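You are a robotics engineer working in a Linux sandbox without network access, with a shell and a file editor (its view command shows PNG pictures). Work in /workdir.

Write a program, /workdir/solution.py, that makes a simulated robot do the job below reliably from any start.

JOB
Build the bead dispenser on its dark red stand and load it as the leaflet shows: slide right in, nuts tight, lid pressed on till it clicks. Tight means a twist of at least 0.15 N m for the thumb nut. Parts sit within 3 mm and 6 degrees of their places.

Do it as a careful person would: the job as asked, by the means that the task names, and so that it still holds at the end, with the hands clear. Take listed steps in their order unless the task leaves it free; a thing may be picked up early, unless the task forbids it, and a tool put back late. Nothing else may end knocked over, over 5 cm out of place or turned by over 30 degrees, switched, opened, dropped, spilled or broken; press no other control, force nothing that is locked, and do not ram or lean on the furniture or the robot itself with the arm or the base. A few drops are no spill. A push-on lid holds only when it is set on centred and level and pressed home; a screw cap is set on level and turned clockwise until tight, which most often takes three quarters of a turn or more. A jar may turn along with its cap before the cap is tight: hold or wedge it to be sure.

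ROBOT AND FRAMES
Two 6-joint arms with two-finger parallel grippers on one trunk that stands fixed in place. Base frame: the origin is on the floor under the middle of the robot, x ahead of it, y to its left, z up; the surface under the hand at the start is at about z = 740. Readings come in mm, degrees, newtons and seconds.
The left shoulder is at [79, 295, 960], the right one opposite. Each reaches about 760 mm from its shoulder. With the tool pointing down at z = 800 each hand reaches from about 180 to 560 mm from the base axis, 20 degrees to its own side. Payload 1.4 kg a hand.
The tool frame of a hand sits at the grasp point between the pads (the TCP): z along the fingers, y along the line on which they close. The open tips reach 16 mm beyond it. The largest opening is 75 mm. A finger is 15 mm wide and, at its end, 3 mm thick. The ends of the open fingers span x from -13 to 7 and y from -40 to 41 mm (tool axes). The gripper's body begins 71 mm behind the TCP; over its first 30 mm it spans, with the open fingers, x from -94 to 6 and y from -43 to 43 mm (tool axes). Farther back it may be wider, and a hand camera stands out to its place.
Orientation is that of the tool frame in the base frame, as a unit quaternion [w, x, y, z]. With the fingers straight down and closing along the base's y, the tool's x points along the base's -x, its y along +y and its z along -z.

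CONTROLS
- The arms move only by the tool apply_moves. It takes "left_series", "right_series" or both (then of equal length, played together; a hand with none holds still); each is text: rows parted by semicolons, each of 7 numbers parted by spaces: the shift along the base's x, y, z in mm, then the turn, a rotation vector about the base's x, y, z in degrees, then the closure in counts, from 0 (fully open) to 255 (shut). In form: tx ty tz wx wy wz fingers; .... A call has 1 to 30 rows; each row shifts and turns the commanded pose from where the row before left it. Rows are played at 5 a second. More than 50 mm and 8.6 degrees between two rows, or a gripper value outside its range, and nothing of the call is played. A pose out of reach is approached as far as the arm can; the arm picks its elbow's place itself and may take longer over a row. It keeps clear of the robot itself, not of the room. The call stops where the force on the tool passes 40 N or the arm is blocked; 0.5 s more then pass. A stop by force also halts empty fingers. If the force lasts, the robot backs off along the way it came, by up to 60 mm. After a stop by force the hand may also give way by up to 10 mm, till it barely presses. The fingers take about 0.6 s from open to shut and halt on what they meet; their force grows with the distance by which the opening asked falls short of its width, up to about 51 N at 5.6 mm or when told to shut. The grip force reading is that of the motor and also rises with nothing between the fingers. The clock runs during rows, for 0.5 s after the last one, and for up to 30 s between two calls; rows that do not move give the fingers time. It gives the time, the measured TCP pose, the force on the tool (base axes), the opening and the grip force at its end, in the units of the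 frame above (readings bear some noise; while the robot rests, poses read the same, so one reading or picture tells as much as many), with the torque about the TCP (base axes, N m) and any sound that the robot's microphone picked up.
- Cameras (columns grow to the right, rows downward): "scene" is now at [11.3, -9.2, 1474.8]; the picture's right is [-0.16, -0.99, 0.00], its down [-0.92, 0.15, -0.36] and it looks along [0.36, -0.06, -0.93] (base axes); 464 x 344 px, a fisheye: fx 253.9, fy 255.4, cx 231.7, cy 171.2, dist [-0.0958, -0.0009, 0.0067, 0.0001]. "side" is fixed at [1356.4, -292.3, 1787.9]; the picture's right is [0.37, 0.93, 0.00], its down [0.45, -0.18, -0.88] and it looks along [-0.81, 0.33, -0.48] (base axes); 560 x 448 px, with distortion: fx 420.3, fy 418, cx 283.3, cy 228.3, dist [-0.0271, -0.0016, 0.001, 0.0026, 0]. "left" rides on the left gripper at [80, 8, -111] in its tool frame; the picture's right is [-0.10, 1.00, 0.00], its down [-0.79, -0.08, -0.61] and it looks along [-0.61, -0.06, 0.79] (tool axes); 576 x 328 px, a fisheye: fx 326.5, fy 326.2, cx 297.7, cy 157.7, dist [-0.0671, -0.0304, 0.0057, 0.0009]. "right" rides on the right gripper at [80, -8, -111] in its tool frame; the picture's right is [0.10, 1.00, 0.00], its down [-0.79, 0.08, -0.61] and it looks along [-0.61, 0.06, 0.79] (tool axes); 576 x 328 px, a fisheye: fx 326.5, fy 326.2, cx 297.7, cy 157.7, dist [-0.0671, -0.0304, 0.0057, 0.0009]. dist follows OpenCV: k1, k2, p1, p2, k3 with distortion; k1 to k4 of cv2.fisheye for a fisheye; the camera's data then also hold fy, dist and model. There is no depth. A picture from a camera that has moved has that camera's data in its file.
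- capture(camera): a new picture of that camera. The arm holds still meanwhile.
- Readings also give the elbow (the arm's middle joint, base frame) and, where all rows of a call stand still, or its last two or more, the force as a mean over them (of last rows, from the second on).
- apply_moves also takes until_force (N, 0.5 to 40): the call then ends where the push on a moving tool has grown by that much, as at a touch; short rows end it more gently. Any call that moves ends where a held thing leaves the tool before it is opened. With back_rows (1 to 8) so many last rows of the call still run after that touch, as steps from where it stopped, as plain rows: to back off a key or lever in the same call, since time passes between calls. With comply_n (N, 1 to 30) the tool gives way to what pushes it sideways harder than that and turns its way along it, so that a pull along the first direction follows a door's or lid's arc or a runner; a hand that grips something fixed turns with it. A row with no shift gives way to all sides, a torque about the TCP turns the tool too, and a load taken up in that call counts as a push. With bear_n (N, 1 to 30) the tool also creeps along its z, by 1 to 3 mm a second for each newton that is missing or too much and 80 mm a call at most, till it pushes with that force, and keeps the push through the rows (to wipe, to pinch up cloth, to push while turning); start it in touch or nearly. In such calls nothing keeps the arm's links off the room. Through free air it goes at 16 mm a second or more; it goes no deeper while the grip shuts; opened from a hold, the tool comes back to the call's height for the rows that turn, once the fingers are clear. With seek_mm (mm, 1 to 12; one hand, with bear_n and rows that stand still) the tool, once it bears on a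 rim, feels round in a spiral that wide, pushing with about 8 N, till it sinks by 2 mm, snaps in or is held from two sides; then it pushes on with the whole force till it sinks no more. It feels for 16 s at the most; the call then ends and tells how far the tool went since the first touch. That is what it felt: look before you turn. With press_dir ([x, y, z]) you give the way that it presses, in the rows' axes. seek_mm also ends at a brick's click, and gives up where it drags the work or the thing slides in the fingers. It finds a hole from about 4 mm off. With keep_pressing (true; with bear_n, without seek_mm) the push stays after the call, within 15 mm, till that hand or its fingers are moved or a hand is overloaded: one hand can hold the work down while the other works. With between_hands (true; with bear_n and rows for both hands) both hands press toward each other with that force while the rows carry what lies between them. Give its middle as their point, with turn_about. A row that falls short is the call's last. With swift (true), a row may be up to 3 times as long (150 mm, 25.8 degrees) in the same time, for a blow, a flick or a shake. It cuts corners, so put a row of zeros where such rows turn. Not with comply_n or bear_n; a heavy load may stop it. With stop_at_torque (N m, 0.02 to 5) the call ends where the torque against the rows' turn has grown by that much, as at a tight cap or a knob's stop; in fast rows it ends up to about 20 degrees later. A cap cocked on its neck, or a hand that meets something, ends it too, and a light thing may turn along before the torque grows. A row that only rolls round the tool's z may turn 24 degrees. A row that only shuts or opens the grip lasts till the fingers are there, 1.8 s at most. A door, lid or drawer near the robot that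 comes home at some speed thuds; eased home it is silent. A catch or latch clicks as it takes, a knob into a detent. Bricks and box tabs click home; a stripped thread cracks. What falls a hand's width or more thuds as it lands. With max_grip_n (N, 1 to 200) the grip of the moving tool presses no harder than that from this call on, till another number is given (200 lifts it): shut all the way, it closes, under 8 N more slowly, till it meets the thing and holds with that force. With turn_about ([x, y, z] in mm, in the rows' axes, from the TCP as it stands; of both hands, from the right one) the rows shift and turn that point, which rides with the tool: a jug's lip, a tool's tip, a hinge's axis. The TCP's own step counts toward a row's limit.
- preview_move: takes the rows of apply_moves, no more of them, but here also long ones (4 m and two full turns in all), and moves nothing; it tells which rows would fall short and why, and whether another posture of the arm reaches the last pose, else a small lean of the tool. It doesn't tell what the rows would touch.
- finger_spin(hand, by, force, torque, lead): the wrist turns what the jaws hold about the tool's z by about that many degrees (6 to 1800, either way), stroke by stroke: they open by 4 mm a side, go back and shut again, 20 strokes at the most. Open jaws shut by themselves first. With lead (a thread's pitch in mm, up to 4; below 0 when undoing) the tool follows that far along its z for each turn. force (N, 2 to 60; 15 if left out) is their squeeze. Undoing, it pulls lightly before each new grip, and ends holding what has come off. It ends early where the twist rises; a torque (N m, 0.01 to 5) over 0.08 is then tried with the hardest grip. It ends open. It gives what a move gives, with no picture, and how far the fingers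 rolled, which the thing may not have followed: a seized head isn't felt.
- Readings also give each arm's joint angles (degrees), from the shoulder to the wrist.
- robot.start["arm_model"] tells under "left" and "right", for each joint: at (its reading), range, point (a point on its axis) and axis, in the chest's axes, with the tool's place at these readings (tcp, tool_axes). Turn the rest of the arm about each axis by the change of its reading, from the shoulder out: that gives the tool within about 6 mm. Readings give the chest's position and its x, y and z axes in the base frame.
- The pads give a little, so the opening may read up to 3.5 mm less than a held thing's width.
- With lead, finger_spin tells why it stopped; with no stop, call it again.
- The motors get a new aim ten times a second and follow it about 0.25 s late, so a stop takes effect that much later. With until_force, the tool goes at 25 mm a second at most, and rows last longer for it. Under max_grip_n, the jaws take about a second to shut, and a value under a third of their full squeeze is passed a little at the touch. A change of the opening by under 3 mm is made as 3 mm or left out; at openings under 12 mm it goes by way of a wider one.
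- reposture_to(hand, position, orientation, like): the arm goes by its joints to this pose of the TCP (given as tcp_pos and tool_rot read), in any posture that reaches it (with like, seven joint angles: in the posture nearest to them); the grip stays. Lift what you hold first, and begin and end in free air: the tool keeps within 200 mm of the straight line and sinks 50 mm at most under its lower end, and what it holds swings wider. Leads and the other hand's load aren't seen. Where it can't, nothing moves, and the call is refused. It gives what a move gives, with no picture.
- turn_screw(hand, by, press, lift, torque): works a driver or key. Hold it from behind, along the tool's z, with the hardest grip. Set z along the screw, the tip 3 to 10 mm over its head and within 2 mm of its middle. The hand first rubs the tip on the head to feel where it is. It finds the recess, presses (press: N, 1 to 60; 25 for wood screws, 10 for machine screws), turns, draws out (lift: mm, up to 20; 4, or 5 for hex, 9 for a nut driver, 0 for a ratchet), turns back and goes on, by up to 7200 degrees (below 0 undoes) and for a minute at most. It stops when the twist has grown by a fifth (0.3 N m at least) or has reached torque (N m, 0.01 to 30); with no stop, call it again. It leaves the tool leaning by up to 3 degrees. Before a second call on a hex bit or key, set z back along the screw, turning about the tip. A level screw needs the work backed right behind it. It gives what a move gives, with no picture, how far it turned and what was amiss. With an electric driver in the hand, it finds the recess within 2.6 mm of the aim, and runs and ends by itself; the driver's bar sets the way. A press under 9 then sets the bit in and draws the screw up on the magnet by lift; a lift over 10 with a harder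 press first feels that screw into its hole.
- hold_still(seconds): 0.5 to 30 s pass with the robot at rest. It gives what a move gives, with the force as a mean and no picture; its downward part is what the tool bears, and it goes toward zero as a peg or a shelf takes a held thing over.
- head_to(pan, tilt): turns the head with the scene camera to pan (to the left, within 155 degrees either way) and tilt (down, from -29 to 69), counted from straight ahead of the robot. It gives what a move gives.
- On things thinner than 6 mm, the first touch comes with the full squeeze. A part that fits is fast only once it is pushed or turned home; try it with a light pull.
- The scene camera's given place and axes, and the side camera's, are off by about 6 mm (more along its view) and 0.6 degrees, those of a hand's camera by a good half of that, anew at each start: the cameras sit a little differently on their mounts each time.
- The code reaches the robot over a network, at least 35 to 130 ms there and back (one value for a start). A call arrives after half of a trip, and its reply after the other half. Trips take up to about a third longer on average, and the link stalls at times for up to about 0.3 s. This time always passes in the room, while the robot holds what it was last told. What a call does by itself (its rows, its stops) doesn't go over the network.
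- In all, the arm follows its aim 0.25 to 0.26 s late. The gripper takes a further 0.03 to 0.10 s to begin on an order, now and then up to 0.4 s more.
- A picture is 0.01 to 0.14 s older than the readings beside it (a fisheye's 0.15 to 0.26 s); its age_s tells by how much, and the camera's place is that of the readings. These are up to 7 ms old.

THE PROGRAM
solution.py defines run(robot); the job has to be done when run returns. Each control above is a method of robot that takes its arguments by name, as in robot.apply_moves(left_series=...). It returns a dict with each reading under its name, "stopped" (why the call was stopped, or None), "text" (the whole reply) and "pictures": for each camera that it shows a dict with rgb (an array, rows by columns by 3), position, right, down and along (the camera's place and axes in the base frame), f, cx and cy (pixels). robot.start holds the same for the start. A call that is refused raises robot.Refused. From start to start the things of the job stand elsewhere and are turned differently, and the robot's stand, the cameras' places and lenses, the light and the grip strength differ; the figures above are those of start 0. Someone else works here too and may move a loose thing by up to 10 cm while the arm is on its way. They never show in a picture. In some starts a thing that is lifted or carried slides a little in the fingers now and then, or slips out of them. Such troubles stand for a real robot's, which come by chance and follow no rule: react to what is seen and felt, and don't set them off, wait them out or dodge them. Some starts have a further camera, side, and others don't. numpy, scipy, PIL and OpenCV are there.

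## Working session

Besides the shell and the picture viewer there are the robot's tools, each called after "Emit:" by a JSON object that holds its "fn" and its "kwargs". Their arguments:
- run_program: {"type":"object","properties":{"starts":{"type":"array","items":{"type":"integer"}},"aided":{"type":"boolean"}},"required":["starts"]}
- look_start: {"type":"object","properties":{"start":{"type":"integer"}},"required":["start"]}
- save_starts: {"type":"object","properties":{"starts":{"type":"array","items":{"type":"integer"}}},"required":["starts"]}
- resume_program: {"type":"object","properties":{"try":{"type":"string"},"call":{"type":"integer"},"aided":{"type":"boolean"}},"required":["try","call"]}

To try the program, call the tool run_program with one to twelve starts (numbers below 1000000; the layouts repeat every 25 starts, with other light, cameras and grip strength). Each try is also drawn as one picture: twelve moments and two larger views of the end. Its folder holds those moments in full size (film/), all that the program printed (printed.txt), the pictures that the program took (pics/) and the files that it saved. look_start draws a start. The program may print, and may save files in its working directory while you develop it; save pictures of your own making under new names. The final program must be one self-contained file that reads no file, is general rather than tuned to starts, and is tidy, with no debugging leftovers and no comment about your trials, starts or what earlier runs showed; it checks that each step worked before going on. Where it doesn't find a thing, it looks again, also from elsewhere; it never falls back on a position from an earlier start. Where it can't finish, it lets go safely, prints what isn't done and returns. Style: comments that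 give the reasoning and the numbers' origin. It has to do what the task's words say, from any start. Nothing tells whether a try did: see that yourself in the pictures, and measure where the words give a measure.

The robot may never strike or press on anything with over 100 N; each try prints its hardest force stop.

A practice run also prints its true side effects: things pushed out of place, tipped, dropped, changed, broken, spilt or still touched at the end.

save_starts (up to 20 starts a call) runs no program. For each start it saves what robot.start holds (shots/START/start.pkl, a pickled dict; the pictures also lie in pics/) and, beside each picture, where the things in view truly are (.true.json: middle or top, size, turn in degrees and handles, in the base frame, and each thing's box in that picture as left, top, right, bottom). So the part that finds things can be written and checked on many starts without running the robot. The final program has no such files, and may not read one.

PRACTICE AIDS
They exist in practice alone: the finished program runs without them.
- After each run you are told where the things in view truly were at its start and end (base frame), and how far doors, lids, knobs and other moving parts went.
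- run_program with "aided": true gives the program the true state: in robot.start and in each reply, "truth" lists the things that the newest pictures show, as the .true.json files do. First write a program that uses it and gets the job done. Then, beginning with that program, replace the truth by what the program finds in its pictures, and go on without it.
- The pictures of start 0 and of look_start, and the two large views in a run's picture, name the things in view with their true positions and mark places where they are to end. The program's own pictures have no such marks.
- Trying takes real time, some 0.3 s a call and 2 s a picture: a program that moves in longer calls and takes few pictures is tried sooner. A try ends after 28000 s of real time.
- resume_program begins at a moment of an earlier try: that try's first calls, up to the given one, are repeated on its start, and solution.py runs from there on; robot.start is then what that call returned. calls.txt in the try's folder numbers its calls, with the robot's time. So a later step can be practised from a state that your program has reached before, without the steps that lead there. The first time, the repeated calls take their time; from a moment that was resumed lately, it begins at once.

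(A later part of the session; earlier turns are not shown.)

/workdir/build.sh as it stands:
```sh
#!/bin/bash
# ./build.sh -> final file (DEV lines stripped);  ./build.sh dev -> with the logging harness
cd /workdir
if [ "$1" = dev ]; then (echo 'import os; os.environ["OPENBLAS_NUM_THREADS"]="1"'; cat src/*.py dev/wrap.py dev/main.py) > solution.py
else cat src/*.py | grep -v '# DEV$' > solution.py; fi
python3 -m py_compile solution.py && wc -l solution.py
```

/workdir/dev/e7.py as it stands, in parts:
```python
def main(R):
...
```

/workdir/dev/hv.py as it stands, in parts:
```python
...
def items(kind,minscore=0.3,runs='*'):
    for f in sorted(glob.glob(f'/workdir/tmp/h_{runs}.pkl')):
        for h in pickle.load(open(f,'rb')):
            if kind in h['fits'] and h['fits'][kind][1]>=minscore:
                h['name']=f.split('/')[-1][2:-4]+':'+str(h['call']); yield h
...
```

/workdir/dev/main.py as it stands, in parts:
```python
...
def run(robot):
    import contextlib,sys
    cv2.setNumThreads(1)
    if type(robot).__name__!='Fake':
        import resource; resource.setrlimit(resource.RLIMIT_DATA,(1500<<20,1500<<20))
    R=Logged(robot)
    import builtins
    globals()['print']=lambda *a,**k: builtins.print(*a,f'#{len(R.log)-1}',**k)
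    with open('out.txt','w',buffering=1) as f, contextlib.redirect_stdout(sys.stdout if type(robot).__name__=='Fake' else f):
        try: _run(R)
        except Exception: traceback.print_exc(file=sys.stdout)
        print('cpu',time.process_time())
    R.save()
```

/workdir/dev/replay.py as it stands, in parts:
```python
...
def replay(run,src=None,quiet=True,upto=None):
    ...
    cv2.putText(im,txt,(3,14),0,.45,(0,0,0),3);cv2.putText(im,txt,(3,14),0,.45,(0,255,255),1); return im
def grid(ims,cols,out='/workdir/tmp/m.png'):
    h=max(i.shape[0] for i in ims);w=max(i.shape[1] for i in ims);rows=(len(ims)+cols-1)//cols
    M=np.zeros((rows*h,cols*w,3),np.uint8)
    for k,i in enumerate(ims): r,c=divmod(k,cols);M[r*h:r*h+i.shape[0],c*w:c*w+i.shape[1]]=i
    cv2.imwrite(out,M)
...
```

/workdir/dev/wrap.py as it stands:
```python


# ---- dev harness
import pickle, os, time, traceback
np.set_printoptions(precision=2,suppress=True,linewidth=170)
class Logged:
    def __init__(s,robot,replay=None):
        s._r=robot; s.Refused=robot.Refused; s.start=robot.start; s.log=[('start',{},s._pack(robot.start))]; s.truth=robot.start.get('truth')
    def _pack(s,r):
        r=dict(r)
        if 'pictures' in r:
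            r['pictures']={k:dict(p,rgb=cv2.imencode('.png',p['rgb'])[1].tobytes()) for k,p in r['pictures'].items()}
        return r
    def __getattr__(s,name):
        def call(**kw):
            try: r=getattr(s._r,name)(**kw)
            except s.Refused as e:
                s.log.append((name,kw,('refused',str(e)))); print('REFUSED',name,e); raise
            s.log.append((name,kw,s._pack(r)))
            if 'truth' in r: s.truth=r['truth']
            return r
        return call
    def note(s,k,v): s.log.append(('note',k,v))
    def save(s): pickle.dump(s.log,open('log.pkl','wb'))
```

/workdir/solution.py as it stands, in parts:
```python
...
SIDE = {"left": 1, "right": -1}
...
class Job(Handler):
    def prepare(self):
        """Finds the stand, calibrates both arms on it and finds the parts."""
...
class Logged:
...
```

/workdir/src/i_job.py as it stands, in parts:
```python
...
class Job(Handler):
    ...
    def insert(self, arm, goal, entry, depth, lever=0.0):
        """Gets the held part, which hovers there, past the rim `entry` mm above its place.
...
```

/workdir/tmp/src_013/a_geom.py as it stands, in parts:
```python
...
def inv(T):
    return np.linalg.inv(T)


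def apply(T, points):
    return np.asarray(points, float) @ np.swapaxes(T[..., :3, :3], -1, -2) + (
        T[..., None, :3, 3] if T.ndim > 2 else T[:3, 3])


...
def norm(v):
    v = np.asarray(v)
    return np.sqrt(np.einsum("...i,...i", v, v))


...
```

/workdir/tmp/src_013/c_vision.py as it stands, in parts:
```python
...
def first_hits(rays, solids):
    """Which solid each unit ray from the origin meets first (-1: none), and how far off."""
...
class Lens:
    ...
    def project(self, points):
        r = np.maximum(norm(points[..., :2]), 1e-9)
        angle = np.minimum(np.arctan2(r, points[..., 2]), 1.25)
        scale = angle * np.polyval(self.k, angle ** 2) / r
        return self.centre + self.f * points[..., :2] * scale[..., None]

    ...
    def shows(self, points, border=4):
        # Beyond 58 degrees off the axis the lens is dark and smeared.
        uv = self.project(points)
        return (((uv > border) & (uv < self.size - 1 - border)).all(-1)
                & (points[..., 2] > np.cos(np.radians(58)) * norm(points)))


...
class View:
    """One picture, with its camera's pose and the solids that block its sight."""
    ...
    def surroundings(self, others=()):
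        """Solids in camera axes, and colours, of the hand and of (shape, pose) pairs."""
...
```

Emit:
{"fn": "run_program", "kwargs": {"starts": [1,4,6,19], "aided": true}}

```text
start 1: the program ran to its end; ended at 409 s after 199 calls; force stops 0; side effects: gumball bead on the floor; picture: runs/021_start1/film.png
truly, at the start (base frame, mm): dispenser slide middle [447.0, 426.0, 759.0], turned -155.0 degrees; dispenser cover middle [350.0, 213.0, 750.0], turned 173.0 degrees; dispenser tube middle [323.0, 119.0, 781.0], turned 13.0 degrees; catch cup middle [350.0, 33.0, 749.0], turned -7.0 degrees; gumball bead middle [546.0, 98.0, 762.0], turned -117.0 degrees; gumball bead middle [489.0, -46.0, 750.0], turned 75.0 degrees; gumball bead middle [538.0, -101.0, 750.0], turned -156.0 degrees; thumb nut middle [464.0, 340.0, 747.0], turned -29.0 degrees; dispenser lid middle [665.0, 137.0, 746.0], turned 61.0 degrees; capsule cup middle [535.0, -248.0, 754.0], turned -90.0 degrees; puffy flower charm middle [595.0, -335.0, 746.0], turned -60.0 degrees; puffy heart charm middle [605.0, -400.0, 746.0], turned -85.0 degrees; puffy butterfly charm middle [601.0, -460.0, 746.0], turned -78.0 degrees; capsule cup middle [615.0, -250.0, 754.0], turned -90.0 degrees; capsule cup middle [580.0, -175.0, 754.0], turned -90.0 degrees; bead rest middle [521.0, 51.0, 747.0], turned -96.0 degrees
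truly, at the end (base frame, mm): dispenser slide middle [524.0, 418.0, 759.0], turned -147.0 degrees; dispenser cover middle [351.0, 214.0, 750.0], turned 174.0 degrees; dispenser tube middle [323.0, 118.0, 781.0], turned 13.0 degrees; catch cup middle [378.0, 61.0, 749.0], turned -7.0 degrees; gumball bead middle [469.0, 206.0, 754.0], turned -123.0 degrees; thumb nut middle [498.0, 319.0, 747.0], turned -29.0 degrees; dispenser lid middle [641.0, 171.0, 746.0], turned 61.0 degrees

start 4: the program ran to its end; ended at 451 s after 217 calls; force stops 0; side effects: none; picture: runs/021_start4/film.png
truly, at the start (base frame, mm): dispenser slide middle [635.0, -22.0, 759.0], turned -44.0 degrees; dispenser cover middle [604.0, -315.0, 750.0], turned 48.0 degrees; dispenser tube middle [463.0, -453.0, 781.0], turned 51.0 degrees; catch cup middle [517.0, -81.0, 749.0], turned 80.0 degrees; gumball bead middle [413.0, -192.0, 750.0], turned 17.0 degrees; gumball bead middle [281.0, -278.0, 750.0], turned -95.0 degrees; gumball bead middle [311.0, -331.0, 762.0], turned -63.0 degrees; thumb nut middle [578.0, -147.0, 747.0], turned 32.0 degrees; thumb nut middle [643.0, -218.0, 747.0], turned -30.0 degrees; dispenser lid middle [522.0, -397.0, 746.0], turned -128.0 degrees; bead rest middle [331.0, -316.0, 747.0], turned -134.0 degrees; capsule cup middle [251.0, -569.0, 754.0], turned -135.0 degrees; capsule cup middle [168.0, -589.0, 754.0], turned -135.0 degrees; dispenser leaflet middle [606.0, -540.0, 873.0], turned -135.0 degrees; capsule cup middle [223.0, -647.0, 754.0], turned -135.0 degrees
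truly, at the end (base frame, mm): dispenser slide middle [547.0, -239.0, 840.0], turned -138.0 degrees; dispenser cover middle [602.0, -315.0, 752.0], turned 48.0 degrees; dispenser tube middle [501.0, -404.0, 757.0], turned -101.0 degrees; catch cup middle [516.0, -82.0, 749.0], turned 80.0 degrees; gumball bead middle [518.0, -114.0, 750.0], turned 159.0 degrees; gumball bead middle [290.0, -278.0, 750.0], turned -93.0 degrees; gumball bead middle [352.0, -328.0, 762.0], turned -114.0 degrees; thumb nut middle [373.0, -207.0, 750.0], turned 136.0 degrees; thumb nut middle [604.0, -275.0, 756.0], turned -25.0 degrees; dispenser lid middle [513.0, -372.0, 746.0], turned -108.0 degrees; capsule cup middle [168.0, -589.0, 754.0], turned -135.0 degrees; capsule cup middle [251.0, -569.0, 754.0], turned -135.0 degrees; capsule cup middle [223.0, -647.0, 754.0], turned -135.0 degrees; puffy flower charm middle [149.0, -692.0, 746.0], turned -105.0 degrees; puffy heart charm middle [110.0, -746.0, 746.0], turned -130.0 degrees; bead rest middle [331.0, -316.0, 747.0], turned -133.0 degrees

start 6: the program ran to its end; ended at 409 s after 204 calls; force stops 0; side effects: none; picture: runs/021_start6/film.png
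truly, at the start (base frame, mm): dispenser slide middle [459.0, 402.0, 759.0], turned -57.0 degrees; dispenser cover middle [602.0, 404.0, 750.0], turned 3.0 degrees; dispenser tube middle [623.0, 4.0, 781.0], turned 101.0 degrees; catch cup middle [621.0, -98.0, 749.0], turned -79.0 degrees; gumball bead middle [488.0, 43.0, 750.0], turned 149.0 degrees; gumball bead middle [381.0, -11.0, 750.0], turned 134.0 degrees; gumball bead middle [435.0, -143.0, 750.0], turned -100.0 degrees; thumb nut middle [329.0, 240.0, 747.0], turned -69.0 degrees; thumb nut middle [520.0, 286.0, 747.0], turned -145.0 degrees; dispenser lid middle [556.0, -52.0, 746.0], turned -81.0 degrees; capsule cup middle [535.0, -348.0, 754.0], turned -90.0 degrees; puffy flower charm middle [594.0, -435.0, 746.0], turned -60.0 degrees; capsule cup middle [580.0, -275.0, 754.0], turned -90.0 degrees; capsule cup middle [615.0, -350.0, 754.0], turned -90.0 degrees; puffy heart charm middle [605.0, -500.0, 746.0], turned -85.0 degrees; puffy butterfly charm middle [601.0, -560.0, 746.0], turned -78.0 degrees
truly, at the end (base frame, mm): dispenser slide middle [470.0, 392.0, 759.0], turned -59.0 degrees; dispenser cover middle [601.0, 378.0, 750.0], turned -8.0 degrees; dispenser tube middle [630.0, 51.0, 757.0], turned 139.0 degrees; catch cup middle [605.0, -61.0, 749.0], turned -79.0 degrees; gumball bead middle [490.0, 43.0, 750.0], turned 149.0 degrees; gumball bead middle [399.0, -4.0, 750.0], turned 140.0 degrees; gumball bead middle [521.0, -47.0, 750.0], turned 177.0 degrees; thumb nut middle [529.0, 93.0, 775.0], turned 21.0 degrees; thumb nut middle [756.0, 175.0, 749.0], turned 172.0 degrees; dispenser lid middle [552.0, -48.0, 746.0], turned -80.0 degrees

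start 19: the program ran to its end; ended at 416 s after 218 calls; force stops 1, the hardest at 40 N; side effects: gumball bead on the floor; picture: runs/021_start19/film.png
truly, at the start (base frame, mm): dispenser slide middle [440.0, 292.0, 759.0], turned 90.0 degrees; dispenser cover middle [582.0, 359.0, 750.0], turned -156.0 degrees; dispenser tube middle [636.0, -110.0, 781.0], turned 0.0 degrees; catch cup middle [656.0, -37.0, 749.0], turned -134.0 degrees; gumball bead middle [506.0, 43.0, 750.0], turned -57.0 degrees; gumball bead middle [421.0, -26.0, 750.0], turned -123.0 degrees; gumball bead middle [399.0, -121.0, 750.0], turned -173.0 degrees; thumb nut middle [393.0, 174.0, 747.0], turned -90.0 degrees; thumb nut middle [587.0, 250.0, 747.0], turned 103.0 degrees; dispenser lid middle [550.0, -45.0, 746.0], turned -157.0 degrees; capsule cup middle [535.0, -348.0, 754.0], turned -90.0 degrees; puffy flower charm middle [594.0, -435.0, 746.0], turned -60.0 degrees; bead rest middle [475.0, -55.0, 747.0], turned -90.0 degrees; capsule cup middle [580.0, -275.0, 754.0], turned -90.0 degrees; puffy heart charm middle [605.0, -500.0, 746.0], turned -85.0 degrees; capsule cup middle [615.0, -350.0, 754.0], turned -90.0 degrees
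truly, at the end (base frame, mm): dispenser slide middle [544.0, 233.0, 761.0], turned 165.0 degrees; dispenser cover middle [578.0, 358.0, 750.0], turned -172.0 degrees; dispenser tube middle [318.0, 11.0, 757.0], turned 90.0 degrees; catch cup middle [615.0, -9.0, 749.0], turned -134.0 degrees; gumball bead middle [438.0, -88.0, 750.0], turned -165.0 degrees; thumb nut middle [586.0, 251.0, 747.0], turned 106.0 degrees; dispenser lid middle [556.0, -21.0, 746.0], turned -157.0 degrees
```

```bash
cd /workdir; for s in 1 4 6 19; do echo == $s; grep -E 'DROP|skip|Trace|Error' runs/021_start$s/out.txt | sed 's/\.0//g' | cut -c1-150; done
```

```text
== 1
DROP bead 9 31 [555. 182. 930.] [([546, 98, 762], 0), ([557, 237, 810], 106), ([538, -101, 750], 0)] #68
DROP nut 6 32 [506. 305. 910.] [([498, 319, 747], 0)] #83
DROP lid 4 19 [617. 185. 893.] [([641, 171, 746], 0)] #101
DROP bead 15 56 [551. 209. 932.] [([469, 206, 754], 43), ([91, 613, 16], 44), ([538, -101, 750], 0)] #117
DROP nut 5 24 [618. 252. 903.] [([623, 283, 747], 0)] #132
DROP cup 4 23 [409.  85. 824.] [([378, 61, 749], 0)] #147
DROP bead 8 34 [576. 120. 904.] [([469, 206, 754], 43), ([91, 613, 16], 44), ([581, 135, 750], 161)] #166
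DROP tube 3 29 [352. 116. 912.] [([323, 118, 781], 0)] #180
skip slide slide: it isn't where it was #184
DROP cover 3 46 [350. 212. 872.] [([351, 214, 750], 0)] #199
== 4
DROP bead 8 47 [ 469. -224.  883.] [([510, -114, 750], 29), ([281, -278, 750], 0), ([311, -331, 762], 79)] #78
DROP nut 12 105 [ 520. -221.  908.] [([373, -207, 750], 90), ([643, -218, 747], 0)] #94
DROP lid 4 40 [ 523. -379.  851.] [([520, -391, 746], 0)] #111
DROP bead 1 39 [ 297. -281.  810.] [([290, -278, 750], 9), ([311, -331, 762], 79)] #125
DROP nut 5 26 [ 607. -257.  879.] [([373, -207, 750], 90), ([603, -275, 753], 0)] #143
DROP cup 0 16 [510. -83. 813.] [([516, -82, 749], 0)] #158
DROP bead 4 49 [ 367. -328.  846.] [([290, -278, 750], 9), ([352, -328, 762], 61)] #172
DROP tube 0 28 [ 462. -458.  872.] [([501, -404, 757], 85)] #187
DROP slide 18 60 [ 471. -306.  940.] [([547, -239, 840], 0)] #202
DROP cover 4 25 [ 596. -315.  902.] [([602, -315, 752], 3)] #217
== 6
DROP bead 2 27 [410.  12. 816.] [([488, 43, 750], 0), ([399, -4, 750], 6), ([435, -143, 750], 0)] #55
DROP nut 7 34 [556. 216. 904.] [([329, 240, 747], 0), ([756, 175, 749], 52)] #73
DROP lid 3 26 [556. -44. 864.] [([552, -48, 746], 0)] #95
DROP bead 1 30 [486.  55. 818.] [([490, 43, 750], 1), ([399, -4, 750], 6), ([435, -143, 750], 0)] #110
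DROP nut 12 38 [564. 112. 876.] [([529, 93, 775], 6), ([756, 175, 749], 52)] #124
DROP cup 6 42 [583. -27. 910.] [([605, -61, 749], 0)] #140
DROP bead 4 32 [495. -54. 850.] [([490, 43, 750], 1), ([399, -4, 750], 6), ([521, -47, 750], 28)] #158
DROP tube 4 24 [599.  38. 937.] [([630, 51, 757], 85)] #175
DROP slide 5 42 [509. 323. 907.] [([470, 392, 759], 0)] #190
DROP cover 6 50 [601. 359. 897.] [([601, 378, 750], 0)] #204
== 19
DROP bead 8 32 [513.  71. 912.] [([506, 43, 750], 147), ([-1360, -664, 10], 104), ([399, -121, 750], 0)] #52
DROP nut 0 30 [581. 248. 815.] [([393, 174, 747], 0), ([585, 248, 747], 0)] #66
DROP lid 2 22 [554. -24. 840.] [([556, -21, 746], 0)] #81
DROP bead 4 53 [440. -89. 837.] [([506, 43, 750], 147), ([-1360, -664, 10], 104), ([438, -88, 750], 66)] #99
DROP nut 3 31 [384. 167. 877.] [([390, 172, 747], 0), ([585, 248, 747], 0)] #113
DROP cup 6 40 [595.  18. 912.] [([615, -9, 749], 0)] #131
DROP bead 4 26 [512.  48. 888.] [([503, 44, 750], 147), ([438, -88, 750], 66)] #148
DROP tube 6 38 [399.   5. 944.] [([318, 11, 757], 85)] #183
DROP slide 16 82 [484. 188. 908.] [([544, 233, 761], 3)] #201
DROP cover 12 58 [569. 228. 908.] [([578, 358, 750], 0)] #218
```

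```bash
cd /workdir; python3 - <<'EOF'
s=open('/workdir/dev/main.py').read()
s=s.replace("""    R=Logged(robot)
""","""    if type(robot).__name__!='Fake' and robot.start['clock']>0:
        pics={k:robot.capture(camera=k)['pictures'][k] for k in SIDE}
        class P:
            def __getattr__(s,n,r=robot): return getattr(r,n)
        start=dict(robot.hold_still(seconds=.5),pictures=pics); robot=P(); robot.start=start
    R=Logged(robot)
""")
open('/workdir/dev/main.py','w').write(s)
EOF
./build.sh dev; cat >> solution.py <<'EOF'
def _only(robot):
    job=Job(robot)
    try: job.prepare()
    except Stuck as e: print(e)
    for p in job.parts: print(p.kind,p.T[:3,3])
_run=_only
EOF
tail -1 runs/021_start4/calls.txt; tail -1 runs/021_start6/calls.txt
```

```text
2122 solution.py
217 450.8 s hold_still
204 409.1 s hold_still
```

Emit:
{"fn": "resume_program", "kwargs": {"try": "021_start4", "call": 217, "aided": true}}

```text
start 4: the program ran to its end; ended at 709 s after 81 calls; force stops 0; side effects: none; picture: runs/022_start4/film.png
truly, at the start (base frame, mm): dispenser slide middle [635.0, -22.0, 759.0], turned -44.0 degrees; dispenser cover middle [604.0, -315.0, 750.0], turned 48.0 degrees; dispenser tube middle [463.0, -453.0, 781.0], turned 51.0 degrees; catch cup middle [517.0, -81.0, 749.0], turned 80.0 degrees; gumball bead middle [413.0, -192.0, 750.0], turned 17.0 degrees; gumball bead middle [281.0, -278.0, 750.0], turned -95.0 degrees; gumball bead middle [311.0, -331.0, 762.0], turned -63.0 degrees; thumb nut middle [578.0, -147.0, 747.0], turned 32.0 degrees; thumb nut middle [643.0, -218.0, 747.0], turned -30.0 degrees; dispenser lid middle [522.0, -397.0, 746.0], turned -128.0 degrees; bead rest middle [331.0, -316.0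, 747.0], turned -134.0 degrees; capsule cup middle [251.0, -569.0, 754.0], turned -135.0 degrees; capsule cup middle [168.0, -589.0, 754.0], turned -135.0 degrees; dispenser leaflet middle [606.0, -540.0, 873.0], turned -135.0 degrees; capsule cup middle [223.0, -647.0, 754.0], turned -135.0 degrees
truly, at the end (base frame, mm): dispenser slide middle [547.0, -239.0, 840.0], turned -138.0 degrees; dispenser cover middle [602.0, -315.0, 752.0], turned 48.0 degrees; dispenser tube middle [501.0, -404.0, 757.0], turned -101.0 degrees; catch cup middle [516.0, -82.0, 749.0], turned 80.0 degrees; gumball bead middle [518.0, -114.0, 750.0], turned 159.0 degrees; gumball bead middle [290.0, -278.0, 750.0], turned -93.0 degrees; gumball bead middle [352.0, -328.0, 762.0], turned -114.0 degrees; thumb nut middle [373.0, -207.0, 750.0], turned 136.0 degrees; thumb nut middle [604.0, -275.0, 756.0], turned -25.0 degrees; dispenser lid middle [513.0, -372.0, 746.0], turned -108.0 degrees; bead rest middle [331.0, -316.0, 747.0], turned -133.0 degrees; finished sample tray middle [844.0, -293.0, 782.0], turned 45.0 degrees; dispenser leaflet middle [606.0, -540.0, 873.0], turned -135.0 degrees
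```

Emit:
{"fn": "resume_program", "kwargs": {"try": "021_start6", "call": 204, "aided": true}}

```text
start 6: the program ran to its end; ended at 696 s after 85 calls; force stops 0; side effects: none; picture: runs/023_start6/film.png
truly, at the start (base frame, mm): dispenser slide middle [459.0, 402.0, 759.0], turned -57.0 degrees; dispenser cover middle [602.0, 404.0, 750.0], turned 3.0 degrees; dispenser tube middle [623.0, 4.0, 781.0], turned 101.0 degrees; catch cup middle [621.0, -98.0, 749.0], turned -79.0 degrees; gumball bead middle [488.0, 43.0, 750.0], turned 149.0 degrees; gumball bead middle [381.0, -11.0, 750.0], turned 134.0 degrees; gumball bead middle [435.0, -143.0, 750.0], turned -100.0 degrees; thumb nut middle [329.0, 240.0, 747.0], turned -69.0 degrees; thumb nut middle [520.0, 286.0, 747.0], turned -145.0 degrees; dispenser lid middle [556.0, -52.0, 746.0], turned -81.0 degrees; capsule cup middle [535.0, -348.0, 754.0], turned -90.0 degrees; puffy flower charm middle [594.0, -435.0, 746.0], turned -60.0 degrees; capsule cup middle [580.0, -275.0, 754.0], turned -90.0 degrees; capsule cup middle [615.0, -350.0, 754.0], turned -90.0 degrees; puffy heart charm middle [605.0, -500.0, 746.0], turned -85.0 degrees; puffy butterfly charm middle [601.0, -560.0, 746.0], turned -78.0 degrees
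truly, at the end (base frame, mm): dispenser slide middle [470.0, 392.0, 759.0], turned -59.0 degrees; dispenser cover middle [601.0, 378.0, 750.0], turned -8.0 degrees; dispenser tube middle [630.0, 51.0, 757.0], turned 139.0 degrees; catch cup middle [605.0, -61.0, 749.0], turned -79.0 degrees; gumball bead middle [490.0, 43.0, 750.0], turned 149.0 degrees; gumball bead middle [399.0, -4.0, 750.0], turned 140.0 degrees; gumball bead middle [521.0, -47.0, 750.0], turned 177.0 degrees; thumb nut middle [529.0, 93.0, 775.0], turned 21.0 degrees; thumb nut middle [756.0, 175.0, 749.0], turned 172.0 degrees; dispenser lid middle [552.0, -48.0, 746.0], turned -80.0 degrees; capsule cup middle [535.0, -348.0, 754.0], turned -90.0 degrees; capsule cup middle [580.0, -275.0, 754.0], turned -90.0 degrees; capsule cup middle [615.0, -350.0, 754.0], turned -90.0 degrees; puffy flower charm middle [594.0, -435.0, 746.0], turned -60.0 degrees; bead rest middle [482.0, -45.0, 747.0], turned -86.0 degrees; puffy heart charm middle [605.0, -500.0, 746.0], turned -85.0 degrees
```

```bash
cd /workdir; cat runs/022_start4/out.txt | cut -c1-120 | tail -14; cat runs/023_start6/out.txt | cut -c1-120 | tail -14
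cat > dev/crops.py <<'EOF'
"""crops.py RUN x,y,z [x,y,z ...]: crops around points in all hand views."""
import sys; sys.path.insert(0,'/workdir/dev')
from replay import *
m,rec,f=replay(sys.argv[1]); ims=[]
for a in sys.argv[2:]:
    p=np.array([float(v) for v in a.split(',')]); row=[]
    for c,r in rec.items():
        if r['hand'] is None: continue
        v=m.View(r['picture'],r['T'],r['hand'],r['opening']); q=m.apply(m.inv(v.T),p)
        if not v.lens.shows(q,25): continue
        if m.first_hits((q/m.norm(q))[None],v.surroundings()[0])[0][0]>=0: continue
        uv=v.lens.project(q); im=cv2.getRectSubPix(r['picture']['rgb'][...,::-1].copy(),(100,100),tuple(map(float,uv)))
        im=cv2.rotate(cv2.resize(im,None,fx=2,fy=2,interpolation=cv2.INTER_CUBIC),cv2.ROTATE_180).copy(); cv2.putText(im,f'{c} {m.norm(q):.0f}',(2,12),0,.4,(0,255,255),1); row.append((m.norm(q),im))
    row=[i for _,i in sorted(row,key=lambda e:e[0])][:7]; ims+=row+[np.zeros((200,200,3),np.uint8)]*(7-len(row))
grid(ims,7,'/workdir/tmp/'+os.path.basename(sys.argv[1])+'.png')
EOF
python3 dev/crops.py runs/022_start4 373,-207,750 501,-404,757 547,-239,840 & python3 dev/crops.py runs/023_start6 756,175,749 630,51,757 529,93,775; wait; python3 -c "
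import cv2,numpy as np
cv2.imwrite('/workdir/tmp/m.png',np.vstack([cv2.imread('/workdir/tmp/022_start4.png'),cv2.imread('/workdir/tmp/023_start6.png')]))"
```

```text
stand 0.5354041868707898 (array([ 528.02, -273.38,  738.6 ]), np.float64(-134.87754070076275)) #12
left mount [ 2.45  2.47 -5.31  0.09 -0.01 -0.16] off [ -0.28   0.43  -0.23  -3.25   0.23  -0.01 -11.02  -7.95   0.45] #1
right mount [ 1.12  3.64  1.55  0.07 -0.   -0.17] off [ -0.54   0.25   0.2    2.49  -2.06  -1.14  19.15 -10.39   0.15] #
can't find: slide, tube #78
rest [ 335.34 -323.72  740.  ] #78
lid [ 522.24 -379.22  740.31] #78
cup [522.4  -89.14 740.28] #78
bead [ 357.24 -336.46  752.65] #78
bead [ 297.61 -287.18  739.54] #78
bead [ 523.01 -120.77  739.95] #78
cover [ 613.11 -321.76  738.67] #78
nut [ 619.12 -280.63  740.08] #78
nut [ 371.79 -224.01  740.07] #78
cpu 94.238246602 #78
stand 0.7818294063900356 (array([567.72, 119.36, 737.11]), np.float64(-89.97818922840209)) #2
left mount [-1.73  4.9  -1.5  -0.1   0.05 -0.06] off [  1.28   0.18  -0.21  -1.53   3.34  -5.53   4.74 -14.61   0.46] #8
right mount [ 2.8   1.55  0.13 -0.    0.04 -0.04] off [-0.78  0.35  0.2   1.93 -0.59 -0.97 16.9  -9.   -0.96] #16
can't find: nut, tube #82
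cover [614.11 367.79 740.66] #82
slide [483.69 381.03 739.76] #82
rest [496.82 -59.18 738.47] #82
lid [564.2  -59.35 740.3 ] #82
cup [617.65 -72.51 740.19] #82
bead [408.36 -11.63 739.65] #82
bead [502.86  31.49 740.11] #82
bead [533.99 -58.12 740.02] #82
nut [ 562.54 -361.18  736.53] #82
cpu 87.722413193 #82
```

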